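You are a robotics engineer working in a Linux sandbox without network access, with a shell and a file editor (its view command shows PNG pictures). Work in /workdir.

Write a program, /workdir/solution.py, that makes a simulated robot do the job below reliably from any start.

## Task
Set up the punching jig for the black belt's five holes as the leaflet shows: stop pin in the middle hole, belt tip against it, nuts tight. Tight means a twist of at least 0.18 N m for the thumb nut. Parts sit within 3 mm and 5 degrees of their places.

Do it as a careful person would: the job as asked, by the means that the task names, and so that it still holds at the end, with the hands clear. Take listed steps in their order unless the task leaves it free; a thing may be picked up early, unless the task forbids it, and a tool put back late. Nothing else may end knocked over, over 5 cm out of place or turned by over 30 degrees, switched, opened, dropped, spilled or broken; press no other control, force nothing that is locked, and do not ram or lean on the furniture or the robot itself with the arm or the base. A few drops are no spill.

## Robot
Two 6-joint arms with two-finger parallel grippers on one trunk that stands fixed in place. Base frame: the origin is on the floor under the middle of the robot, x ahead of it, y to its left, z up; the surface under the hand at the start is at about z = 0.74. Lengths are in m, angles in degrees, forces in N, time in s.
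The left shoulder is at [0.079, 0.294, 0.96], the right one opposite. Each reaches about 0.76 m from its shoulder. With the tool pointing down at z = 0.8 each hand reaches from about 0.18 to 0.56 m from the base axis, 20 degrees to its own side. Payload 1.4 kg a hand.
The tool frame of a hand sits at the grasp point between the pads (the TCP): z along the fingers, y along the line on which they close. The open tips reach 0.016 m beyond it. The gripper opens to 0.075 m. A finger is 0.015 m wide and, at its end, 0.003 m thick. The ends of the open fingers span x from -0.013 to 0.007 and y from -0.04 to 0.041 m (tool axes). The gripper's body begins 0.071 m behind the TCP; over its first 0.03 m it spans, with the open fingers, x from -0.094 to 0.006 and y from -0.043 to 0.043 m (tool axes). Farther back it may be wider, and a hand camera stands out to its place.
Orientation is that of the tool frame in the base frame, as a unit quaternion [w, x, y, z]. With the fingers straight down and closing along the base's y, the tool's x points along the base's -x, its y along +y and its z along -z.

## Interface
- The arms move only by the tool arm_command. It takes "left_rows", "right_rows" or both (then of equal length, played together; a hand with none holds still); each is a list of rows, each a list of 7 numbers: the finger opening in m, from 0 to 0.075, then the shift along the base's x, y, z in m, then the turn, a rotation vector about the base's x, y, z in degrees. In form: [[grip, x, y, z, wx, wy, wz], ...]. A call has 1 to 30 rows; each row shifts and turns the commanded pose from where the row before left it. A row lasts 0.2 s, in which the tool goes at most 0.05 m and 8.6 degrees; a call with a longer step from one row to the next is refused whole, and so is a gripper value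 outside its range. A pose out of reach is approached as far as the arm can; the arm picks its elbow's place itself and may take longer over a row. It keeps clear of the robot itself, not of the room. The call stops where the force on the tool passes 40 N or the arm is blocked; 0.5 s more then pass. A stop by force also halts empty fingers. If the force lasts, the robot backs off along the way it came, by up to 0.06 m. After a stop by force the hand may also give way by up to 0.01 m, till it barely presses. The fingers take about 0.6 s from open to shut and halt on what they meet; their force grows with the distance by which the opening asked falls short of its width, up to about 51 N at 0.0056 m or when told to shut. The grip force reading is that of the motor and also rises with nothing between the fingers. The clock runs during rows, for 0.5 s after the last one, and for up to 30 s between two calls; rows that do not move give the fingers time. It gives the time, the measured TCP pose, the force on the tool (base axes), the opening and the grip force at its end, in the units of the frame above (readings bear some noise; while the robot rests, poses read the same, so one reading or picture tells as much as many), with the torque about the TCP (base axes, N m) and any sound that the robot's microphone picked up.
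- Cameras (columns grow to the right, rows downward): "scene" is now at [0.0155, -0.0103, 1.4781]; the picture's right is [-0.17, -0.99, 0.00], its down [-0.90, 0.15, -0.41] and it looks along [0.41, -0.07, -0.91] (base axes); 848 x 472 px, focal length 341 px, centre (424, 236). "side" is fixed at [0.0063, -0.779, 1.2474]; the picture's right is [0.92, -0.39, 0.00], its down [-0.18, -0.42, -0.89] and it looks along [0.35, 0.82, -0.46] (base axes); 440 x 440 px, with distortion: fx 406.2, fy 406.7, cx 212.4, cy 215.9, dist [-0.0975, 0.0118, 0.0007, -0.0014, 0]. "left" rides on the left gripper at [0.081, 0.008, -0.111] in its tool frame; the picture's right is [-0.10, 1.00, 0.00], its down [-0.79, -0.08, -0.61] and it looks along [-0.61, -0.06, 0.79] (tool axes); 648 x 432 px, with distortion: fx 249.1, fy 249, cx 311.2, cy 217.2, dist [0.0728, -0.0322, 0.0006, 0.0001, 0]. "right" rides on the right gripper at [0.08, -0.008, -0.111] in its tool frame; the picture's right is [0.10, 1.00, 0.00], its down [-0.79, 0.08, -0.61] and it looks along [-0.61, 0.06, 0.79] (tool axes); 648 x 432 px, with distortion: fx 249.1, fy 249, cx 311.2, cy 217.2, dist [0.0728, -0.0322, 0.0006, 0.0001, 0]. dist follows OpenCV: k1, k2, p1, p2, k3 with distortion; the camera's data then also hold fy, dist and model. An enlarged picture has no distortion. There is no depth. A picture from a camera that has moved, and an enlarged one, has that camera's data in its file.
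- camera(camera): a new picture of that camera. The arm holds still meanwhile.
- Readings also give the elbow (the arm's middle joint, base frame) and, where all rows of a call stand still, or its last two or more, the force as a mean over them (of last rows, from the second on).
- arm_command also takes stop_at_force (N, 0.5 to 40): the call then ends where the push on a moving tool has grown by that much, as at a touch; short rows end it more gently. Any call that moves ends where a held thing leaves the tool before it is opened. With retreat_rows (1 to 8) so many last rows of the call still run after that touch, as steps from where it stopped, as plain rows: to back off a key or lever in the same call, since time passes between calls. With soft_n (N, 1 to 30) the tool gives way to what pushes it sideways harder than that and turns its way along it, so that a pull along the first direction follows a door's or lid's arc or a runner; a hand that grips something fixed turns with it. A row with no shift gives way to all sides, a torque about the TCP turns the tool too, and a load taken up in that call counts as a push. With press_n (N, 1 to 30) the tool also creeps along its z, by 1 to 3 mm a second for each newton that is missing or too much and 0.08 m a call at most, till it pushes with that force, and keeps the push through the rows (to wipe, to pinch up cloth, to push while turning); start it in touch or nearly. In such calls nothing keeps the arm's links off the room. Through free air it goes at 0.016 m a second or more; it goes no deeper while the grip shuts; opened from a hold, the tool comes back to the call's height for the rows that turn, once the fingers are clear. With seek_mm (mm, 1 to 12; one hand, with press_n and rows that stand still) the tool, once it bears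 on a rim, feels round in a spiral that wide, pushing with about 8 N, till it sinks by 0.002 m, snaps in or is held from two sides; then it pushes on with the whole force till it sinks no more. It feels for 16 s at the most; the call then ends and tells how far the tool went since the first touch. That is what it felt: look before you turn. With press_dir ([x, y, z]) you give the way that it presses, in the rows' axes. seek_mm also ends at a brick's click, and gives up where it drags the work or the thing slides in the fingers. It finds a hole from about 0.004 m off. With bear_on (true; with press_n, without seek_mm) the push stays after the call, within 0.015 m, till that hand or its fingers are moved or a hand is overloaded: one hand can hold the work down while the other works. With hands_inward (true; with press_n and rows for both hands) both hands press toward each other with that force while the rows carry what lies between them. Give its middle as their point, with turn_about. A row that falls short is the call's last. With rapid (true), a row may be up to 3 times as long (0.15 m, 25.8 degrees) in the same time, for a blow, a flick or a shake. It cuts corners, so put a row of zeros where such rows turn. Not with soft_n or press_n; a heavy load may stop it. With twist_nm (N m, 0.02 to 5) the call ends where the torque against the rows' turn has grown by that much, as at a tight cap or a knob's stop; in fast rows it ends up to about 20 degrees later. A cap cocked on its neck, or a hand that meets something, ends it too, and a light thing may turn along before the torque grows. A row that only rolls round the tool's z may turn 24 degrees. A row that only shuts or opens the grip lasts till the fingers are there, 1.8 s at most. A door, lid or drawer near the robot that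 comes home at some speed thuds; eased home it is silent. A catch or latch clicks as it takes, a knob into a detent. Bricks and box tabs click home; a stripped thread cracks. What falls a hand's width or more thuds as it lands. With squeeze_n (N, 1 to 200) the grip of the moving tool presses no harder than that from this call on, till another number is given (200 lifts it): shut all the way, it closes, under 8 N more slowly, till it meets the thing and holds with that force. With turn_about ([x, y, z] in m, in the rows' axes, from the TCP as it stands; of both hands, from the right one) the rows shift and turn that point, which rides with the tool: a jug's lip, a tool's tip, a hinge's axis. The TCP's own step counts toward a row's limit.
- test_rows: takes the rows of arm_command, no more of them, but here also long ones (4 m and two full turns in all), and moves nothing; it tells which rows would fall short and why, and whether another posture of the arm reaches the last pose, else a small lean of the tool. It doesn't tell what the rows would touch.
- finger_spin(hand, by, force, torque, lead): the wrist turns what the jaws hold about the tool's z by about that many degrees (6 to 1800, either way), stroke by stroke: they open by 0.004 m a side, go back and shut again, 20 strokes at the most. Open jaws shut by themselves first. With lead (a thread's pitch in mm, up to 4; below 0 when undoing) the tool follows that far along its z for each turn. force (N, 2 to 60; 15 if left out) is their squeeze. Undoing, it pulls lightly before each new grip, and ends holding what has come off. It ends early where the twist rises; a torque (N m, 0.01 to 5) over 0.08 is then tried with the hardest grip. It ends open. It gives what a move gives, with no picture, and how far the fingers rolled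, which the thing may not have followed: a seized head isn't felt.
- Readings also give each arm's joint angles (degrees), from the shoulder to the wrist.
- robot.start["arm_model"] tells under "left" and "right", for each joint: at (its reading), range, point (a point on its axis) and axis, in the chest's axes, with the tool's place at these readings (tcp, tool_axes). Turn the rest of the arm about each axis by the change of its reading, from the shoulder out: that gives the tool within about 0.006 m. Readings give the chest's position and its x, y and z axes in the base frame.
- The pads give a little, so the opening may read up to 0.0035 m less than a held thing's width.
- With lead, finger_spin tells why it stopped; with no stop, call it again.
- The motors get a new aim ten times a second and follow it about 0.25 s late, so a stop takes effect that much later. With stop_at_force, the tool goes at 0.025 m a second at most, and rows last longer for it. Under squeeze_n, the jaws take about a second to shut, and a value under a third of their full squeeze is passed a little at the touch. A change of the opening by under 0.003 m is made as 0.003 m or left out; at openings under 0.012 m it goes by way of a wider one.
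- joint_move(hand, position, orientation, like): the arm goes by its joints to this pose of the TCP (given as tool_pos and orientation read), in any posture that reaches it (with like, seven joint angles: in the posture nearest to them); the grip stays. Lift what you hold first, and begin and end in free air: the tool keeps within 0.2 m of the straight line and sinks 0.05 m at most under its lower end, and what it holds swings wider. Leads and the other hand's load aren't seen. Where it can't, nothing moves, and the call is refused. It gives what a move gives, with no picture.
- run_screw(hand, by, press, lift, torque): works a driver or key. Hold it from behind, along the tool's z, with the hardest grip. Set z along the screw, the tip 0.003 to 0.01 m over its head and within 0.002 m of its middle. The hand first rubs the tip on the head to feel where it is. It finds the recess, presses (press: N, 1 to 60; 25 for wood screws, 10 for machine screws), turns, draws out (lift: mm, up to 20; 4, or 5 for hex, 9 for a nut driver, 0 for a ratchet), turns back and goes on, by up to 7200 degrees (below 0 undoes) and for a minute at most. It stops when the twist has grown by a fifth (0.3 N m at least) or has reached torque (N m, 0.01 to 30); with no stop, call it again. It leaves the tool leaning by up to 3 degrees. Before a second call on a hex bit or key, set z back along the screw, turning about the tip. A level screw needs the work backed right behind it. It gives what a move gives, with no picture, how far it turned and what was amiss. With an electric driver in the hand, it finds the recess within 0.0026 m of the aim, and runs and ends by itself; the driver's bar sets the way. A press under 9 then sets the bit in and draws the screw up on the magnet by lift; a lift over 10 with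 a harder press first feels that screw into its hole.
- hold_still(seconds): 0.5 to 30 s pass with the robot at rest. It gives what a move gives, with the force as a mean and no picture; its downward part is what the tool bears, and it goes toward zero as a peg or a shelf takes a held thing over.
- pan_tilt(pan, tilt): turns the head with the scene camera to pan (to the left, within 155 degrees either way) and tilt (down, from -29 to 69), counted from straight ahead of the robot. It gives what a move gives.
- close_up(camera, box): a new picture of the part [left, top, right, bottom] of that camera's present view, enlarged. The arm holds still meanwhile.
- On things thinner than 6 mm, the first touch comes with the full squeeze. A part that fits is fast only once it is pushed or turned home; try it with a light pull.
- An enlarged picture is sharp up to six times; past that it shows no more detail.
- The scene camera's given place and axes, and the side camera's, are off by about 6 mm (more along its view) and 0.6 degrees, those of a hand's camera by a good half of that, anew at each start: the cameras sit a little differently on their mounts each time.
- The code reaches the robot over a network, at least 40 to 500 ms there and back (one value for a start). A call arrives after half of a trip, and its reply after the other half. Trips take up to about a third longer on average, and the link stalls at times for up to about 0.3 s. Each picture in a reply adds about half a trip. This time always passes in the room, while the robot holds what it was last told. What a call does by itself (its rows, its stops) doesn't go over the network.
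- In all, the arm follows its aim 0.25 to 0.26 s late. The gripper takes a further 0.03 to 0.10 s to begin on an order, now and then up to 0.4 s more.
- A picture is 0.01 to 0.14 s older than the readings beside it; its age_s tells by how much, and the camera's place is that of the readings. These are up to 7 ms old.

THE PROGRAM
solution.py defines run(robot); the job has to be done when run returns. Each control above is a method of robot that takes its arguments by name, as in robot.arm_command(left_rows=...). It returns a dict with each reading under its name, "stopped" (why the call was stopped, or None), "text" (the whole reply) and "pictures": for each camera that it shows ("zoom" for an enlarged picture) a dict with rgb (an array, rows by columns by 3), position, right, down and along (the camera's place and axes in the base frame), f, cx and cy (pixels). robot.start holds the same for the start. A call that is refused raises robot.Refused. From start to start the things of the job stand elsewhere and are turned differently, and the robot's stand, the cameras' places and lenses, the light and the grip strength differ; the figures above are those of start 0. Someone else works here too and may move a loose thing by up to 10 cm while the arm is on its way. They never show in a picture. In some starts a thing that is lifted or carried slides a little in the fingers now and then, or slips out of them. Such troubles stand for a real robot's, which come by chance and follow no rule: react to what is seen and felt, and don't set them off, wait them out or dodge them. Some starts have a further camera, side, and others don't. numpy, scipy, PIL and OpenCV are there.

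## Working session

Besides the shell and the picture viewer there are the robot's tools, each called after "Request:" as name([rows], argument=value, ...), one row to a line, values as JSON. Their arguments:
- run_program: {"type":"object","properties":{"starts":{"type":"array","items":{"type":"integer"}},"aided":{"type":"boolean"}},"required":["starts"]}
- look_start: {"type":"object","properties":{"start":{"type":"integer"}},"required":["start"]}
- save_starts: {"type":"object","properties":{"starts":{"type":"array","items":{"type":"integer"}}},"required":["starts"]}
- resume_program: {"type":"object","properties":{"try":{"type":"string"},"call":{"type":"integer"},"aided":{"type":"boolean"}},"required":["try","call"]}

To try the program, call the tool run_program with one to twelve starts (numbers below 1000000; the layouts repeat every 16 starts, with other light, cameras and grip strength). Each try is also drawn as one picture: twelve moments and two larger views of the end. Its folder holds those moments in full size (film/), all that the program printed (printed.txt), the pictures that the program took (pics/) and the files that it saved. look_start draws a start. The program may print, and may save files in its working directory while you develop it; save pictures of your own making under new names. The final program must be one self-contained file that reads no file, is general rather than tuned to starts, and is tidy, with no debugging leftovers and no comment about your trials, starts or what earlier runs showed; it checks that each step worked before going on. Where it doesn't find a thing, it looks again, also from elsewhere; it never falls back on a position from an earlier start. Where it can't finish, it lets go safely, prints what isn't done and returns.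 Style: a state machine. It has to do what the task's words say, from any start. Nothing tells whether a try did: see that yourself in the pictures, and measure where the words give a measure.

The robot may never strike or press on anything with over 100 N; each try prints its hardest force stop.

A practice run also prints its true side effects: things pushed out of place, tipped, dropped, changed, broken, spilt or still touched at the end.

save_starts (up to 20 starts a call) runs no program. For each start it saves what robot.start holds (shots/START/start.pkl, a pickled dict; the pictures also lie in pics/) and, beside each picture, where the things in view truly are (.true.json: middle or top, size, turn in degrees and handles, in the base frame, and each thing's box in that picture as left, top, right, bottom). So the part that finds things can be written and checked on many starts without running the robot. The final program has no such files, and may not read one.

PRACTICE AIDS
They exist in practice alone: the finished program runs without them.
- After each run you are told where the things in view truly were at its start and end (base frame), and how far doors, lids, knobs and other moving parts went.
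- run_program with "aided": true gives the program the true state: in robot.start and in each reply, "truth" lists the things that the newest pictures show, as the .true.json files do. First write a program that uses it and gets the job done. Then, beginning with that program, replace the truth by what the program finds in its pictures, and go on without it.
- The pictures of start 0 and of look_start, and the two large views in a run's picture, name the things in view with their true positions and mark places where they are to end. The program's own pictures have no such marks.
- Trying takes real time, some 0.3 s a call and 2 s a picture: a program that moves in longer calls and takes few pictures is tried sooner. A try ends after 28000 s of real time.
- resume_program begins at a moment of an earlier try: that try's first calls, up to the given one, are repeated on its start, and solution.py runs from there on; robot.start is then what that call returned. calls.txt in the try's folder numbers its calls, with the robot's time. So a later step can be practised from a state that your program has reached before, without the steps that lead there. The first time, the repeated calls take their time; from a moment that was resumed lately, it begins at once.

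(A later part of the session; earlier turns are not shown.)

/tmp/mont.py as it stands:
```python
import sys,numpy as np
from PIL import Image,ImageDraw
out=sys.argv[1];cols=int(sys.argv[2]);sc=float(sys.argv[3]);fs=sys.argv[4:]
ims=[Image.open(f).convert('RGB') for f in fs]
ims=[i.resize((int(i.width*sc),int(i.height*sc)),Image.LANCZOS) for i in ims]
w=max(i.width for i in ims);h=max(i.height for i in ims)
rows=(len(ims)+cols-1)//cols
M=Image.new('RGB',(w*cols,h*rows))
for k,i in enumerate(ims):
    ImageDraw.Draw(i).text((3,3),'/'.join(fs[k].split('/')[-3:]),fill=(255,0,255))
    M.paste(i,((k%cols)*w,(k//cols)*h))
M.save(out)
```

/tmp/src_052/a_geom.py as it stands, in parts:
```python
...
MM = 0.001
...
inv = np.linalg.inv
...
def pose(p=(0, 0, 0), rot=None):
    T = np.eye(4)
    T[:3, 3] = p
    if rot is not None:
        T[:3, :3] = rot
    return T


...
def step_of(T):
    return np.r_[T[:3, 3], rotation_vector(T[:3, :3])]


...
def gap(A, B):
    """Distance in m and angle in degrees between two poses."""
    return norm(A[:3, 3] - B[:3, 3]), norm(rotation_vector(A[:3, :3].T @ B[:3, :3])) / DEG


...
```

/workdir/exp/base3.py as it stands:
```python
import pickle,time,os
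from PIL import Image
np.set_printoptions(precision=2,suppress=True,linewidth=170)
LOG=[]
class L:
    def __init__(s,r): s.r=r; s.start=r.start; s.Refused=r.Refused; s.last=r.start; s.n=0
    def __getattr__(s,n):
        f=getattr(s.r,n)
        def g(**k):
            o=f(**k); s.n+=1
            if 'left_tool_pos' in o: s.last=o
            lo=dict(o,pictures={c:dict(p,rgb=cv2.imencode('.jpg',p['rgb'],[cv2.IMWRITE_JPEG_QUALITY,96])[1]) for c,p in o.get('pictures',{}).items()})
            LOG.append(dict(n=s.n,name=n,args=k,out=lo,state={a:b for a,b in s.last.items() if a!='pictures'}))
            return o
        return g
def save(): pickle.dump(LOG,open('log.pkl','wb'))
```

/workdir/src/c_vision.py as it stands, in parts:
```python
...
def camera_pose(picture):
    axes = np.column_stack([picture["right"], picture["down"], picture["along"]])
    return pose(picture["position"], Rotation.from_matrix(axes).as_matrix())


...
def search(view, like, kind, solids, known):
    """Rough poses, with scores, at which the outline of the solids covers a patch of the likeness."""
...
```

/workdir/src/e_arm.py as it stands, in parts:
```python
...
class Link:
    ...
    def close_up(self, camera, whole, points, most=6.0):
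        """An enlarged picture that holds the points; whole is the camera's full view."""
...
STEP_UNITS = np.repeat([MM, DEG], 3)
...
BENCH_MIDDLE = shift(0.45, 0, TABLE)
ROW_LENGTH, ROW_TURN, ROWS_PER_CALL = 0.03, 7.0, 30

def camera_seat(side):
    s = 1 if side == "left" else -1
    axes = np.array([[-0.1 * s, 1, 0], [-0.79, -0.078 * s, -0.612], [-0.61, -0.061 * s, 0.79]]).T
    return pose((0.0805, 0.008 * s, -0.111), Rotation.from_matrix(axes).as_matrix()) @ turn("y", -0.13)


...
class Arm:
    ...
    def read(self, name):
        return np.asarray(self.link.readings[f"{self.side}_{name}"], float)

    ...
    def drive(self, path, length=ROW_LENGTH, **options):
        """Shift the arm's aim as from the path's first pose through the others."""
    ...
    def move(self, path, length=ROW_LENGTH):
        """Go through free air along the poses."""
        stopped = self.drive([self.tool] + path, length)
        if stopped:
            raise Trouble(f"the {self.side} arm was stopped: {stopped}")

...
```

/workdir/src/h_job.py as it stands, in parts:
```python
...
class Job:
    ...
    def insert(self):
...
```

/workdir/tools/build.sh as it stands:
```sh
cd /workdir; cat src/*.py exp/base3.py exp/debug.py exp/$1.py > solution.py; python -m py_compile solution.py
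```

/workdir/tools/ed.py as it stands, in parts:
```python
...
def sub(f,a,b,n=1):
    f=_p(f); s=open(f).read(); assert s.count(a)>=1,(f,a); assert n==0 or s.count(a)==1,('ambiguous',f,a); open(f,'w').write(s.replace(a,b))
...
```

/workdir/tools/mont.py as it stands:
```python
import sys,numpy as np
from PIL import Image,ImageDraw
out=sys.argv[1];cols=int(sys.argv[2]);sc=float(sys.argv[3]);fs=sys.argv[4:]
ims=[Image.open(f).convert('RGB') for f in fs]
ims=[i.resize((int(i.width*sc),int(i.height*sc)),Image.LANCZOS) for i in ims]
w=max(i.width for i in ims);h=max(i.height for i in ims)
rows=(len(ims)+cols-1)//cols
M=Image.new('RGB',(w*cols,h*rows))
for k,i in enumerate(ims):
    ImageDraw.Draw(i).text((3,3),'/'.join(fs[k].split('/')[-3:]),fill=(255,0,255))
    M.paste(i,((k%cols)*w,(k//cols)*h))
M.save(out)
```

```bash
cd /workdir && cat tools/dev.py | head -30; cat > /tmp/l.py <<'E'
import pickle,sys,numpy as np
exec(open('/workdir/tools/dev.py').read()) if False else None
import glob
exec(''.join(open(f).read() for f in sorted(glob.glob('/workdir/src/*.py'))))
np.set_printoptions(precision=2,suppress=True,linewidth=200)
L=pickle.load(open('/workdir/runs/052_start226/log.pkl','rb'))
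for i in [819,823,838,844,860,866]:
    e=L[i]; s=e['state']; p=e['out']['pictures']['zoom']
    R=pose(s['right_tool_pos'],Rotation.from_quat(np.roll(s['right_orientation'],-1)).as_matrix())
    C=camera_pose(p)
    print(i+1, step_of(inv(R@camera_seat('right'))@C)/STEP_UNITS, p.get('age_s'), [k for k in e['out'] if k!='pictures'], e['out']['text'][:300])
    print('   prev rows',np.array(L[i-1]['args']['right_rows'])[:,1:]*[1e3,1e3,1e3,1,1,1])
E
python /tmp/l.py
```

```text
import sys,json,glob,pickle,os
from PIL import Image
def load_src(*names):
    g={}
    for f in sorted(glob.glob('/workdir/src/*.py')):
        if not names or os.path.basename(f)[0] in names: exec(compile(open(f).read(),f,'exec'),g)
    return g
import numpy as np, cv2
def pic(f):
    f=f if f.endswith('.png') else glob.glob(f+'*.png')[0]
    p=json.load(open(f[:-4]+'.json')); p['rgb']=np.array(Image.open(f).convert('RGB')); return p
def overlay(g,view,items,others=(),sc=1,text=''):
    im=cv2.resize(view.rgb,None,fx=sc,fy=sc,interpolation=cv2.INTER_CUBIC)
    for solids,T in items:
        e=g['visible_edges'](view,solids,T,others)
        if len(e.points)==0: continue
        uv,n=g['edge_normals'](e,T); off,m=g['edge_offsets'](e,T,3)
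        for p,o,k in zip(uv,off,m):
            c=(0,255,0) if k>0.2 and abs(o)<1.5 else (255,255,0) if k>0.2 else (255,0,0)
            q=((p+0.5)*sc).astype(int); im[max(q[1]-1,0):q[1]+1,max(q[0]-1,0):q[0]+1]=c
    cv2.putText(im,text,(4,14),0,0.45,(255,0,255),1)
    return im
def sheet(ims,out,cols=3,sc=1):
    ims=[cv2.resize(i,None,fx=sc,fy=sc,interpolation=cv2.INTER_AREA) for i in ims]
    w=max(i.shape[1] for i in ims);h=max(i.shape[0] for i in ims);rows=(len(ims)+cols-1)//cols
    M=np.zeros((rows*h,cols*w,3),np.uint8)
    for k,i in enumerate(ims): M[k//cols*h:k//cols*h+i.shape[0],k%cols*w:k%cols*w+i.shape[1]]=i
    Image.fromarray(M).save(out)
def load_log(run):
    L=pickle.load(open(f'/workdir/runs/{run}/log.pkl','rb'))
820 [ 1.12  1.08  0.34 -0.13  0.06  0.02] 0.035 ['stopped', 'text', '4.94 times; it has an f, cx and cy of its own'] 4.94 times; it has an f, cx and cy of its own
   prev rows [[-13.13   7.84  -7.68   1.17   1.88  -0.2 ]
 [-13.07   7.81  -7.66   1.17   1.88  -0.2 ]
 [-13.03   7.79  -7.64   1.17   1.88  -0.2 ]
 [-13.     7.77  -7.62   1.17   1.88  -0.2 ]
 [  0.     0.     0.     0.     0.     0.  ]]
824 [ 0.83  1.15  0.6  -0.07  0.14 -0.01] 0.03 ['stopped', 'text', '5.91 times; it has an f, cx and cy of its own'] 5.91 times; it has an f, cx and cy of its own
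   prev rows [[ 0.56 -0.46 -0.52 -0.07  0.04  0.04]
 [ 0.    0.    0.    0.    0.    0.  ]]
839 [-0.43 -0.91 -1.09 -0.03  0.17 -0.02] 0.021 ['stopped', 'text', '4.00 times; it has an f, cx and cy of its own'] 4.00 times; it has an f, cx and cy of its own
   prev rows [[-12.5    5.01  -6.26   0.79   1.84   0.04]
 [-12.46   5.    -6.25   0.79   1.84   0.04]
 [-12.43   4.99  -6.24   0.79   1.84   0.04]
 [-12.41   4.98  -6.23   0.79   1.84   0.04]
 [  0.     0.     0.     0.     0.     0.  ]]
845 [ 0.01 -1.15 -1.25 -0.07  0.12  0.  ] 0.051 ['stopped', 'text', '5.38 times; it has an f, cx and cy of its own'] 5.38 times; it has an f, cx and cy of its own
   prev rows [[ 0.38 -0.31  1.06 -0.05 -0.    0.04]
 [ 0.    0.    0.    0.    0.    0.  ]]
861 [ 0.92  1.35  0.26 -0.03  0.05 -0.  ] 0.028 ['stopped', 'text', '5.09 times; it has an f, cx and cy of its own'] 5.09 times; it has an f, cx and cy of its own
   prev rows [[-14.19   8.59  -7.91   1.62   2.67  -0.08]
 [-14.13   8.55  -7.88   1.62   2.67  -0.08]
 [-14.07   8.52  -7.86   1.62   2.67  -0.08]
 [  0.     0.     0.     0.     0.     0.  ]]
867 [ 0.72  1.59  0.7  -0.    0.07  0.07] 0.028 ['stopped', 'text', '5.97 times; it has an f, cx and cy of its own'] 5.97 times; it has an f, cx and cy of its own
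   prev rows [[-0.43  0.24 -0.23  0.23  0.15 -0.  ]
 [ 0.    0.    0.    0.    0.    0.  ]]
```

```bash
cd /workdir && cat > /tmp/st.py <<'E'
import glob,re,sys,numpy as np
np.set_printoptions(precision=1,suppress=True,linewidth=200)
out=[]
for f in sorted(glob.glob(f'/workdir/runs/{sys.argv[1]}_start*/debug.txt')):
    st=None; fits=[]
    for l in open(f):
        if '== ' in l:
            if st=='approach' and len(fits)>1: out.append((f.split('/')[-2],name,fits[-1]))
            st=l.split()[2]; name=l.split()[3]; fits=[]
        m=re.search(r'fit \d+ H \w+ q([\d.]+) \d+ \[(.*)\]',l)
        if m: fits.append(np.r_[float(m[1]),np.array(m[2].split(),float)])
d=np.array([np.hypot(*o[2][1:3]) for o in out])
print(len(d),np.percentile(d,[50,75,90,95,99,100]))
for o,x in zip(out,d):
    if x>1.5 or o[2][0]<0.5: print(o)
E
python /tmp/st.py 052; python /tmp/st.py 045
```

```text
161 [0.7 1.2 1.8 2.2 5.4 8. ]
('052_start224', 'thumb', array([ 0.3, -1.5, -0.3,  1.9, -0. , -0.1,  0. ]))
('052_start225', 'stop', array([ 0.4, -0.4,  0.2,  1.1, -0.3, -0.2, -0.1]))
('052_start225', 'belt', array([ 0.9, -1.2,  1.5,  0.8,  0. ,  0.1,  0.2]))
('052_start225', 'punch', array([ 0.8,  0. , -2.2, -0.5,  0.1,  0. , -0. ]))
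('052_start225', 'punch', array([ 0.8, -0.3, -1.6, -0.1,  0.1,  0. , -0. ]))
('052_start225', 'striking', array([ 1. ,  0.7,  1.5,  0.8,  0.2, -0.6,  0.2]))
('052_start226', 'punch', array([ 0.9, -4.5,  0.5, -1.6, -0.1,  0.2, -0. ]))
('052_start226', 'punch', array([ 0.2,  2.3, -0.9, -0.2, -0.2, -0.1,  0. ]))
('052_start226', 'punch', array([ 0.1, -2.2,  2.3,  0.5, -0.1,  0.4,  0. ]))
('052_start227', 'belt', array([0.9, 0.1, 1.6, 0. , 0.1, 0.1, 0.2]))
('052_start227', 'punch', array([ 0.9, -0.8, -2.1,  0.4, -0.1,  0.2,  0. ]))
('052_start227', 'punch', array([ 0.9,  0.7,  2. , -0. , -0.6,  0.1, -0. ]))
('052_start227', 'striking', array([ 0.7,  1.7, -1.1, -0.6, -0. , -0. , -0.1]))
('052_start228', 'punch', array([ 1. , -0.6,  1.6, -0.3, -0.4,  0.2,  0. ]))
('052_start229', 'stop', array([ 0.9,  0. , -1.7, -0.9, -0.2,  0.1, -0. ]))
('052_start229', 'guide', array([ 0.8, -0.1, -1.8,  0. ,  0. ,  0.1, -0.3]))
('052_start229', 'punch', array([ 0.9, -0.2, -1.6,  0.5,  0. ,  0.2,  0. ]))
('052_start230', 'guide', array([ 0.8, -1. , -1.3,  0.1,  0.1,  0.3, -0.2]))
('052_start231', 'pad', array([ 0.1,  4. , -5.3,  0.2, -0. ,  0. ,  3.9]))
('052_start231', 'pad', array([ 0.9,  1.5, -0.4, -0.4, -0. , -0.1,  0.1]))
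('052_start231', 'stop', array([ 0.7, -0.9,  1.7,  0.7,  0.4,  0. , -0. ]))
('052_start233', 'stop', array([ 0.8, -2.6, -1.1, -0.7, -0.3,  0.2, -0. ]))
('052_start233', 'thumb', array([ 0.8,  0.4, -1.9,  0.1, -0.4,  0.2,  0. ]))
('052_start233', 'punch', array([ 0.9,  0.2, -2.3, -0.1, -0.1,  0.1, -0. ]))
('052_start234', 'pad', array([ 0.1, -5.2,  6.1,  0.1, -0. ,  0. , -6.5]))
('052_start234', 'punch', array([ 0.8, -0.9, -1.6,  0.5, -0.3, -0.1,  0. ]))
('052_start235', 'stop', array([0., 0., 0., 0., 0., 0., 0.]))
('052_start235', 'stop', array([0., 0., 0., 0., 0., 0., 0.]))
('052_start235', 'thumb', array([ 0.7, -2.7, -1.4, -0.2, -0.3,  0.1, -0. ]))
143 [0.7 1.2 1.5 2.  2.7 6.9]
('045_start209', 'pad', array([ 0.9, -0.8,  2. , -1.4,  0.2,  0.2,  0.3]))
('045_start209', 'stop', array([ 0.8,  0.1, -1.6,  0.4,  0.1, -0.3, -0.8]))
('045_start209', 'striking', array([ 0. ,  0.1, -0. ,  0. , -0. ,  0. ,  0.1]))
('045_start210', 'punch', array([ 0.9,  0.8, -1.6,  0.9, -0.1, -0. , -0. ]))
('045_start211', 'punch', array([ 0.9, -0.8, -1.7,  0.2, -0.3,  0.1, -0. ]))
('045_start211', 'punch', array([ 0.8, -0.8, -2. ,  0.1, -0.1, -0.2,  0. ]))
('045_start213', 'pad', array([ 0.9,  0.6, -2.7,  0.2,  0.3,  0.4, -0.4]))
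('045_start213', 'belt', array([ 0.7, -1.4,  0.6,  0.4,  0. , -0. ,  0.2]))
('045_start214', 'striking', array([ 0.9, -0.1, -1.6,  0.2, -0. , -0.2, -0.2]))
('045_start215', 'stop', array([ 0.5, -0.9, -2.6,  1.2,  0.3,  0.2, -0.4]))
('045_start215', 'guide', array([ 0.2, -0.1, -0.2,  0.1, -0. ,  0. ,  0.2]))
('045_start218', 'thumb', array([ 0.4,  0.8, -0.2,  0. ,  0.1, -0.1,  0. ]))
('045_start219', 'belt', array([ 0.9, -1.8,  1.7, -0. , -0.6,  0.2,  0.3]))
('045_start219', 'punch', array([ 0.9, -0.3,  1.7, -0.6, -0.3,  0.5,  0. ]))
('045_start219', 'striking', array([ 0. , -2.9, -6.2,  0.2, -0. , -0. ,  0.6]))
('045_start219', 'striking', array([ 0.9,  0.8, -1.2,  0.1,  0.2, -0.3, -0.1]))
('045_start221', 'stop', array([ 0.8,  0.2,  1.9,  0.3, -0.6,  0.3,  0. ]))
('045_start221', 'punch', array([ 1. ,  1.2, -2. ,  1.4, -0.3,  0.7,  0. ]))
('045_start222', 'stop', array([ 0.8, -2. , -0.6,  0.3, -0.4,  0.2,  0. ]))
```

```bash
cd /workdir && cat > solution.py <<'E'
import numpy as np, cv2, pickle
def run(robot):
    L=pickle.load(open('/workdir/runs/052_start226/log.pkl','rb'))
    rows=L[818]['args']['right_rows']
    back=[[r[0]]+[-v for v in r[1:]] for r in rows[:4]]+[rows[-1]]*8
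    for extra in (0,2,5):
        r=robot.arm_command(right_rows=rows+[rows[-1]]*extra)
        for k in range(4):
            p=robot.close_up(camera='right',box=[239,104,371,192])['pictures']['zoom']
            g=cv2.GaussianBlur(p['rgb'].astype(np.float32).mean(2),(0,0),3)
            g=g-cv2.GaussianBlur(g,(0,0),12)
            v,u=np.unravel_index(g[200:].argmin(),g[200:].shape)
            print(extra,r['clock'],r['right_tool_pos'],u,v+200,p['age_s'])
            r=robot.hold_still(seconds=0.5)
        robot.arm_command(right_rows=back)
E
```

```text
(no output)
```

Request:
resume_program(try="052_start226", call=818)

```text
start 226: the program ran to its end; ended at 1299 s after 30 calls; force stops 0; side effects: none; picture: runs/056_start226/film.png
truly, at the start (base frame, m): punching pad middle [0.386, 0.077, 0.745], turned -88.0 degrees; stop pin middle [0.412, -0.364, 0.754], turned 172.0 degrees; pointed belt blank middle [0.29, -0.119, 0.77], turned -85.0 degrees; punch guide middle [0.256, 0.145, 0.754], turned 60.0 degrees; drive punch middle [0.47, -0.383, 0.782], turned -90.0 degrees; drive punch middle [0.47, -0.419, 0.782], turned -90.0 degrees; drive punch middle [0.47, -0.455, 0.782], turned -90.0 degrees; drive punch middle [0.47, -0.491, 0.782], turned -90.0 degrees; drive punch middle [0.47, -0.527, 0.782], turned -90.0 degrees; striking bar middle [0.49, 0.159, 0.749], turned -110.0 degrees; thumb nut middle [0.296, -0.332, 0.747], turned 166.0 degrees; thumb nut middle [0.315, -0.435, 0.747], turned 65.0 degrees; punching leaflet middle [0.604, -0.187, 0.873], turned -89.0 degrees; leather washer middle [0.285, 0.283, 0.745], turned -90.0 degrees; leather washer middle [0.36, 0.283, 0.745], turned -90.0 degrees; brass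 pommel middle [0.435, 0.283, 0.749], turned -90.0 degrees
truly, at the end (base frame, m): punching pad middle [0.395, -0.17, 0.755], turned -90.0 degrees; stop pin middle [0.395, -0.056, 0.765], turned 36.0 degrees; pointed belt blank middle [0.396, -0.19, 0.79], turned -90.0 degrees; punch guide middle [0.395, -0.17, 0.778], turned 90.0 degrees; drive punch middle [0.396, -0.126, 0.799], turned 105.0 degrees; drive punch middle [0.395, -0.148, 0.799], turned -60.0 degrees; drive punch middle [0.395, -0.17, 0.799], turned -75.0 degrees; drive punch middle [0.395, -0.192, 0.799], turned 105.0 degrees; drive punch middle [0.47, -0.527, 0.782], turned -90.0 degrees; striking bar middle [0.49, 0.159, 0.749], turned -110.0 degrees; thumb nut middle [0.364, -0.23, 0.799], turned 4.0 degrees; thumb nut middle [0.426, -0.11, 0.799], turned -10.0 degrees; belt keeper middle [0.405, -0.72, 0.747], turned -75.0 degrees; leather washer middle [0.285, 0.475, 0.745], turned -90.0 degrees; maul bolt middle [0.375, 0.6, 0.803], turned -90.0 degrees; leather washer middle [0.285, 0.411, 0.745], turned -90.0 degrees
truly, parts that move: brass buckle prong turns from 0 (shut) to 75 (open) degrees: -0 at the start, -0 to -0 on the way, -0 at the end
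0 1271.7 [0.4728, -0.5101, 0.8681] 386 344 0.032
0 1272.9 [0.4743, -0.5111, 0.8697] 320 323 0.05
0 1274.0 [0.4743, -0.5112, 0.8698] 319 323 0.028
0 1275.2 [0.4744, -0.5112, 0.8699] 319 322 0.049
2 1281.4 [0.4725, -0.51, 0.8694] 333 319 0.027
2 1282.6 [0.4738, -0.5109, 0.8705] 323 316 0.024
2 1283.7 [0.4739, -0.5109, 0.8706] 322 316 0.022
2 1284.9 [0.474, -0.511, 0.8707] 322 315 0.033
5 1291.6 [0.4738, -0.5113, 0.8696] 322 318 0.05
5 1292.7 [0.4738, -0.5113, 0.8697] 321 317 0.048
5 1293.9 [0.4739, -0.5113, 0.8698] 321 317 0.045
5 1295.0 [0.4739, -0.5114, 0.8699] 320 317 0.033
```

```bash
cd /workdir && cat tools/ed.py && python - <<'E'
import sys; sys.path.insert(0,'tools')
from ed import *
sub('e_arm','''        """Go through free air along the poses."""
        stopped = self.drive([self.tool] + path, length)
''','''        """Go through free air along the poses; after a long way, wait till the arm no longer sways."""
        distance, angle = gap(self.tool, path[-1])
        pause = min(int(distance / (8 * MM) + angle / 3), SWAY_ROWS)
        stopped = self.drive([self.tool] + path + path[-1:] * pause, length)
''')
sub('e_arm','ROW_LENGTH, ROW_TURN, ROWS_PER_CALL = 0.03, 7.0, 30','ROW_LENGTH, ROW_TURN, ROWS_PER_CALL, SWAY_ROWS = 0.03, 7.0, 30, 5')
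E
cat src/*.py > solution.py; python -m py_compile solution.py
grep -n -B12 "TROUBLE the stop pin" runs/052_start235/debug.txt | grep -v "step " | cut -c1-190; echo; grep -n -B6 "no clear way" runs/052_start230/debug.txt | grep -v "step " | cut -c1-190
```

```text
def _p(f): return '/workdir/'+(f if '.' in f else f'src/{f}.py')
def sub(f,a,b,n=1):
    f=_p(f); s=open(f).read(); assert s.count(a)>=1,(f,a); assert n==0 or s.count(a)==1,('ambiguous',f,a); open(f,'w').write(s.replace(a,b))
def cut(f,a,b,new=''):
    f=_p(f); s=open(f).read(); i=s.index(a); j=s.index(b,i) if b else len(s); open(f,'w').write(s[:i]+new+s[j:])
180-174   fit 86 H pin q0.00 0 [0. 0. 0. 0. 0. 0.]
181-174   fit 87 H pin q0.00 0 [0. 0. 0. 0. 0. 0.]
182-174   fit 88 H pin q0.00 0 [0. 0. 0. 0. 0. 0.]
183-174   fit 89 H pin q0.00 0 [0. 0. 0. 0. 0. 0.]
184-174   fit 90 H pin q0.00 0 [0. 0. 0. 0. 0. 0.]
185-174   fit 91 H pin q0.00 0 [0. 0. 0. 0. 0. 0.]
186-174   fit 92 H pin q0.00 0 [0. 0. 0. 0. 0. 0.]
187-174   fit 93 H pin q0.00 0 [0. 0. 0. 0. 0. 0.]
188-174   fit 94 H pin q0.00 0 [0. 0. 0. 0. 0. 0.]
189-174   fit 95 H pin q0.00 0 [0. 0. 0. 0. 0. 0.]
190-174   fit 96 H pin q0.00 0 [0. 0. 0. 0. 0. 0.]
191-174   fit 97 H pin q0.00 0 [0. 0. 0. 0. 0. 0.]
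192:174    TROUBLE the stop pin is not where it was
--
211-191   fit 111 H pin q0.00 0 [0. 0. 0. 0. 0. 0.]
212-191   fit 112 H pin q0.00 0 [0. 0. 0. 0. 0. 0.]
213-191   fit 113 H pin q0.00 0 [0. 0. 0. 0. 0. 0.]
214-191   fit 114 H pin q0.14 77 [ -0.22 -13.74   2.    -0.03  -0.02  -0.2 ]
215-191   fit 115 H pin q0.00 0 [0. 0. 0. 0. 0. 0.]
216-191   fit 116 H pin q0.00 0 [0. 0. 0. 0. 0. 0.]
217-191   fit 117 H pin q0.00 0 [0. 0. 0. 0. 0. 0.]
218-191   fit 118 H pin q0.00 0 [0. 0. 0. 0. 0. 0.]
219-191   fit 119 H pin q0.00 0 [0. 0. 0. 0. 0. 0.]
220-191   fit 120 H pin q0.13 87 [ -0.56 -14.71   1.85  -0.03  -0.02  -1.2 ]
221-191   fit 121 H pin q0.00 0 [0. 0. 0. 0. 0. 0.]
222-191   fit 122 H pin q0.00 0 [0. 0. 0. 0. 0. 0.]
223:191    TROUBLE the stop pin is not where it was

211-209   lower -> 0.2 off [-0.74 -0.38  0.25]
212-212   fit 87 H belt q1.00 81 [-0.01  0.7   0.68 -0.12 -0.06  0.03]
213-212    grip 0.0249 34.2 None Tz 0.03
214-212 == carry belt t=333
215:212    TROUBLE the right arm has no clear way
216-212 == recover belt t=333
217-212 == carry belt t=333
218:212    TROUBLE the right arm has no clear way
219-212 == recover belt t=333
220-212 == carry belt t=333
221:212    TROUBLE the right arm has no clear way
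```

```bash
cd /workdir && grep -n "==\|plan \|TROUBLE" runs/052_start235/debug.txt | sed -n 12,45p | cut -c1-170; ls runs/052_start235/snap | head -14; cd runs/052_start235/fits; python /workdir/tools/mont.py /tmp/m.png 2 0.8 086_pin.jpg 114_pin.jpg; cd /workdir; grep -n "==\|plan \|TROUBLE" runs/052_start230/debug.txt | sed -n 20,62p | cut -c1-170; cat tools/snap.py
```

```text
103:113 == release pad t=179
104:116 == check pad t=184
108:118 == survey pad t=184
113:124 == plan pad t=194
114:126    plan right tilt 110 pinch [-2.5  0.  -4. ] open 0.03 final False [  8.  36. 110.  14.  -3.  -7.] [ 14.  31. 119.  36.  19. 107.]
115:126 == approach stop pin t=194
138:137 == grasp stop pin t=215
147:145 == carry stop pin t=223
149:147 == insert stop pin t=228
164:160 == release stop pin t=241
165:163 == survey stop pin t=245
170:168 == plan stop pin t=255
171:170    plan left tilt -43 pinch [2.5 0.  4. ] open 0.03 final True [-59.  54.  91. -11.  -1.  -1.] [ -8.  69.  62.  68. -39.  61.]
172:170 == approach stop pin t=255
192:174    TROUBLE the stop pin is not where it was
193:174 == recover stop pin t=270
194:177 == survey stop pin t=275
201:185 == plan stop pin t=288
202:187    plan left tilt -43 pinch [2.5 0.  4. ] open 0.03 final True [-59.  54.  90. -11.   0.   0.] [ -8.  69.  62.  68. -39.  61.]
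203:187 == approach stop pin t=288
223:191    TROUBLE the stop pin is not where it was
224:191 == recover stop pin t=305
225:194 == survey stop pin t=310
232:202 == plan stop pin t=323
233:204    plan right tilt 90 pinch [0. 0. 3.] open 0.03 final False [ 27.  29. 124.  27.  -0.  94.] [ 22.  19. 142.  20.  -0.  98.]
234:204 == approach stop pin t=323
257:217 == grasp stop pin t=350
266:225 == carry stop pin t=357
268:227 == insert stop pin t=360
285:242 == release stop pin t=375
286:245 == survey stop pin t=379
291:250 == plan stop pin t=388
292:252    plan left tilt -43 pinch [2.5 0.  4. ] open 0.03 final True [-67.  57.  82.  -7.   5.   5.] [ -8.  69.  62.  68. -39.  61.]
293:252 == approach stop pin t=388
0055_survey.pkl
0061_plan.pkl
0100_insert.pkl
0113_release.pkl
0118_survey.pkl
0124_plan.pkl
0147_insert.pkl
0160_release.pkl
0163_survey.pkl
0168_plan.pkl
0174_recover.pkl
0177_survey.pkl
0185_plan.pkl
0191_recover.pkl
133:135 == align stop pin t=229
139:141 == insert stop pin t=233
153:153 == release stop pin t=246
154:156 == check stop pin t=251
158:158 == survey stop pin t=251
162:164 == plan stop pin t=263
163:166    plan right tilt -0 pinch [97.5  0.  10. ] open 0.039 final True [61. 38. 99. 43. -0. 30.] [  13.   26.  113.   41.   -0. -103.]
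164:166 == approach belt t=263
172:172 == grasp belt t=277
183:182 == carry belt t=288
184:183    TROUBLE the right arm was stopped: stopped in row 5 (right hand): the held thing left the tool; the commanded pose is now the measured one
185:183 == recover belt t=292
186:186 == survey belt t=297
193:193 == plan belt t=305
194:195    plan right tilt -10 pinch [97.5  0.  10. ] open 0.039 final True [63. 46. 86. 56. -5. 28.] [  8.  26. 116.  37.  10. -99.]
195:195 == approach belt t=305
203:202 == grasp belt t=322
214:212 == carry belt t=333
215:212    TROUBLE the right arm has no clear way
216:212 == recover belt t=333
217:212 == carry belt t=333
218:212    TROUBLE the right arm has no clear way
219:212 == recover belt t=333
220:212 == carry belt t=333
221:212    TROUBLE the right arm has no clear way
222:212 == recover belt t=333
223:212 == carry belt t=333
225:214 == insert belt t=344
236:223 == release belt t=353
237:226 == survey belt t=358
241:232 == plan belt t=369
242:234    plan right tilt 10 pinch [97.5  0.  10. ] open 0.039 final True [ 59.  31. 110.  31.   5.  32.] [  18.   28.  109.   46.   -9. -109.]
243:234 == approach belt t=369
251:240 == grasp belt t=383
262:250 == carry belt t=395
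264:253 == align belt t=408
270:258 == insert belt t=410
281:267 == slide belt t=421
291:278 == release belt t=433
292:281 == check belt t=438
296:283 == survey belt t=438
301:288 == plan belt t=446
302:290    plan left tilt 10 pinch [ 0.  0. -3.] open 0.038 final True [-22.  19. 139.  14.  -6. -36.] [-48.  60.  59.  54.  -7. -42.]
import sys; sys.path.insert(0,'/workdir/tools')
from dev import *
g=load_src()
np.set_printoptions(precision=3,suppress=True,linewidth=170)
def offline(run,snap):
    """Job restored from a snapshot, with the readings of that moment."""
    import os
    L=load_log(run); f=glob.glob(f'/workdir/runs/{run}/snap/{snap}*')[0]; n=int(os.path.basename(f)[:4])
    src=open('/workdir/exp/debug.py').read(); src=src[src.index('KINDS='):src.index('def _wrap')]
    g.update(pickle=pickle,os=os,LOG=[]); exec(src,g)
    first=int(open(f'/workdir/runs/{run}/debug.txt').readline().split()[0])
    class R:
        start=L[max(n-1-first,0)]['state']
        class Refused(Exception): pass
    return g['restore'](R,f),L
def relief_pic(relief,out,x=(0.1,0.8),y=(-0.6,0.6),top=0.3,pts=()):
    i0,i1=[int((v+0.1)*1000) for v in x]; j0,j1=[int((v+0.9)*1000) for v in y]
    h=np.clip((relief.height-0.74)/top,0,1)**0.5; im=cv2.applyColorMap((h*255).astype(np.uint8),cv2.COLORMAP_JET)[...,::-1].copy()
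    for p in pts:
        i,j=relief.cells(p); im[i,j]=255
    Image.fromarray(im[i0:i1,j0:j1][::-1,::-1]).save(out)
```

View /tmp/m.png

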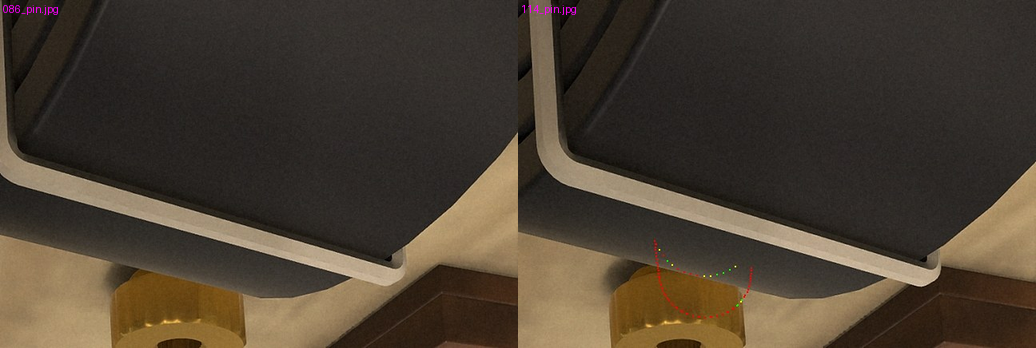

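```bash
cd /workdir && sh tools/build.sh full && rm -rf /tmp/src_057 && cp -r src /tmp/src_057 && df -h /workdir | tail -1
```

```text
/dev/vda        252G   34G   48G  42% /
```

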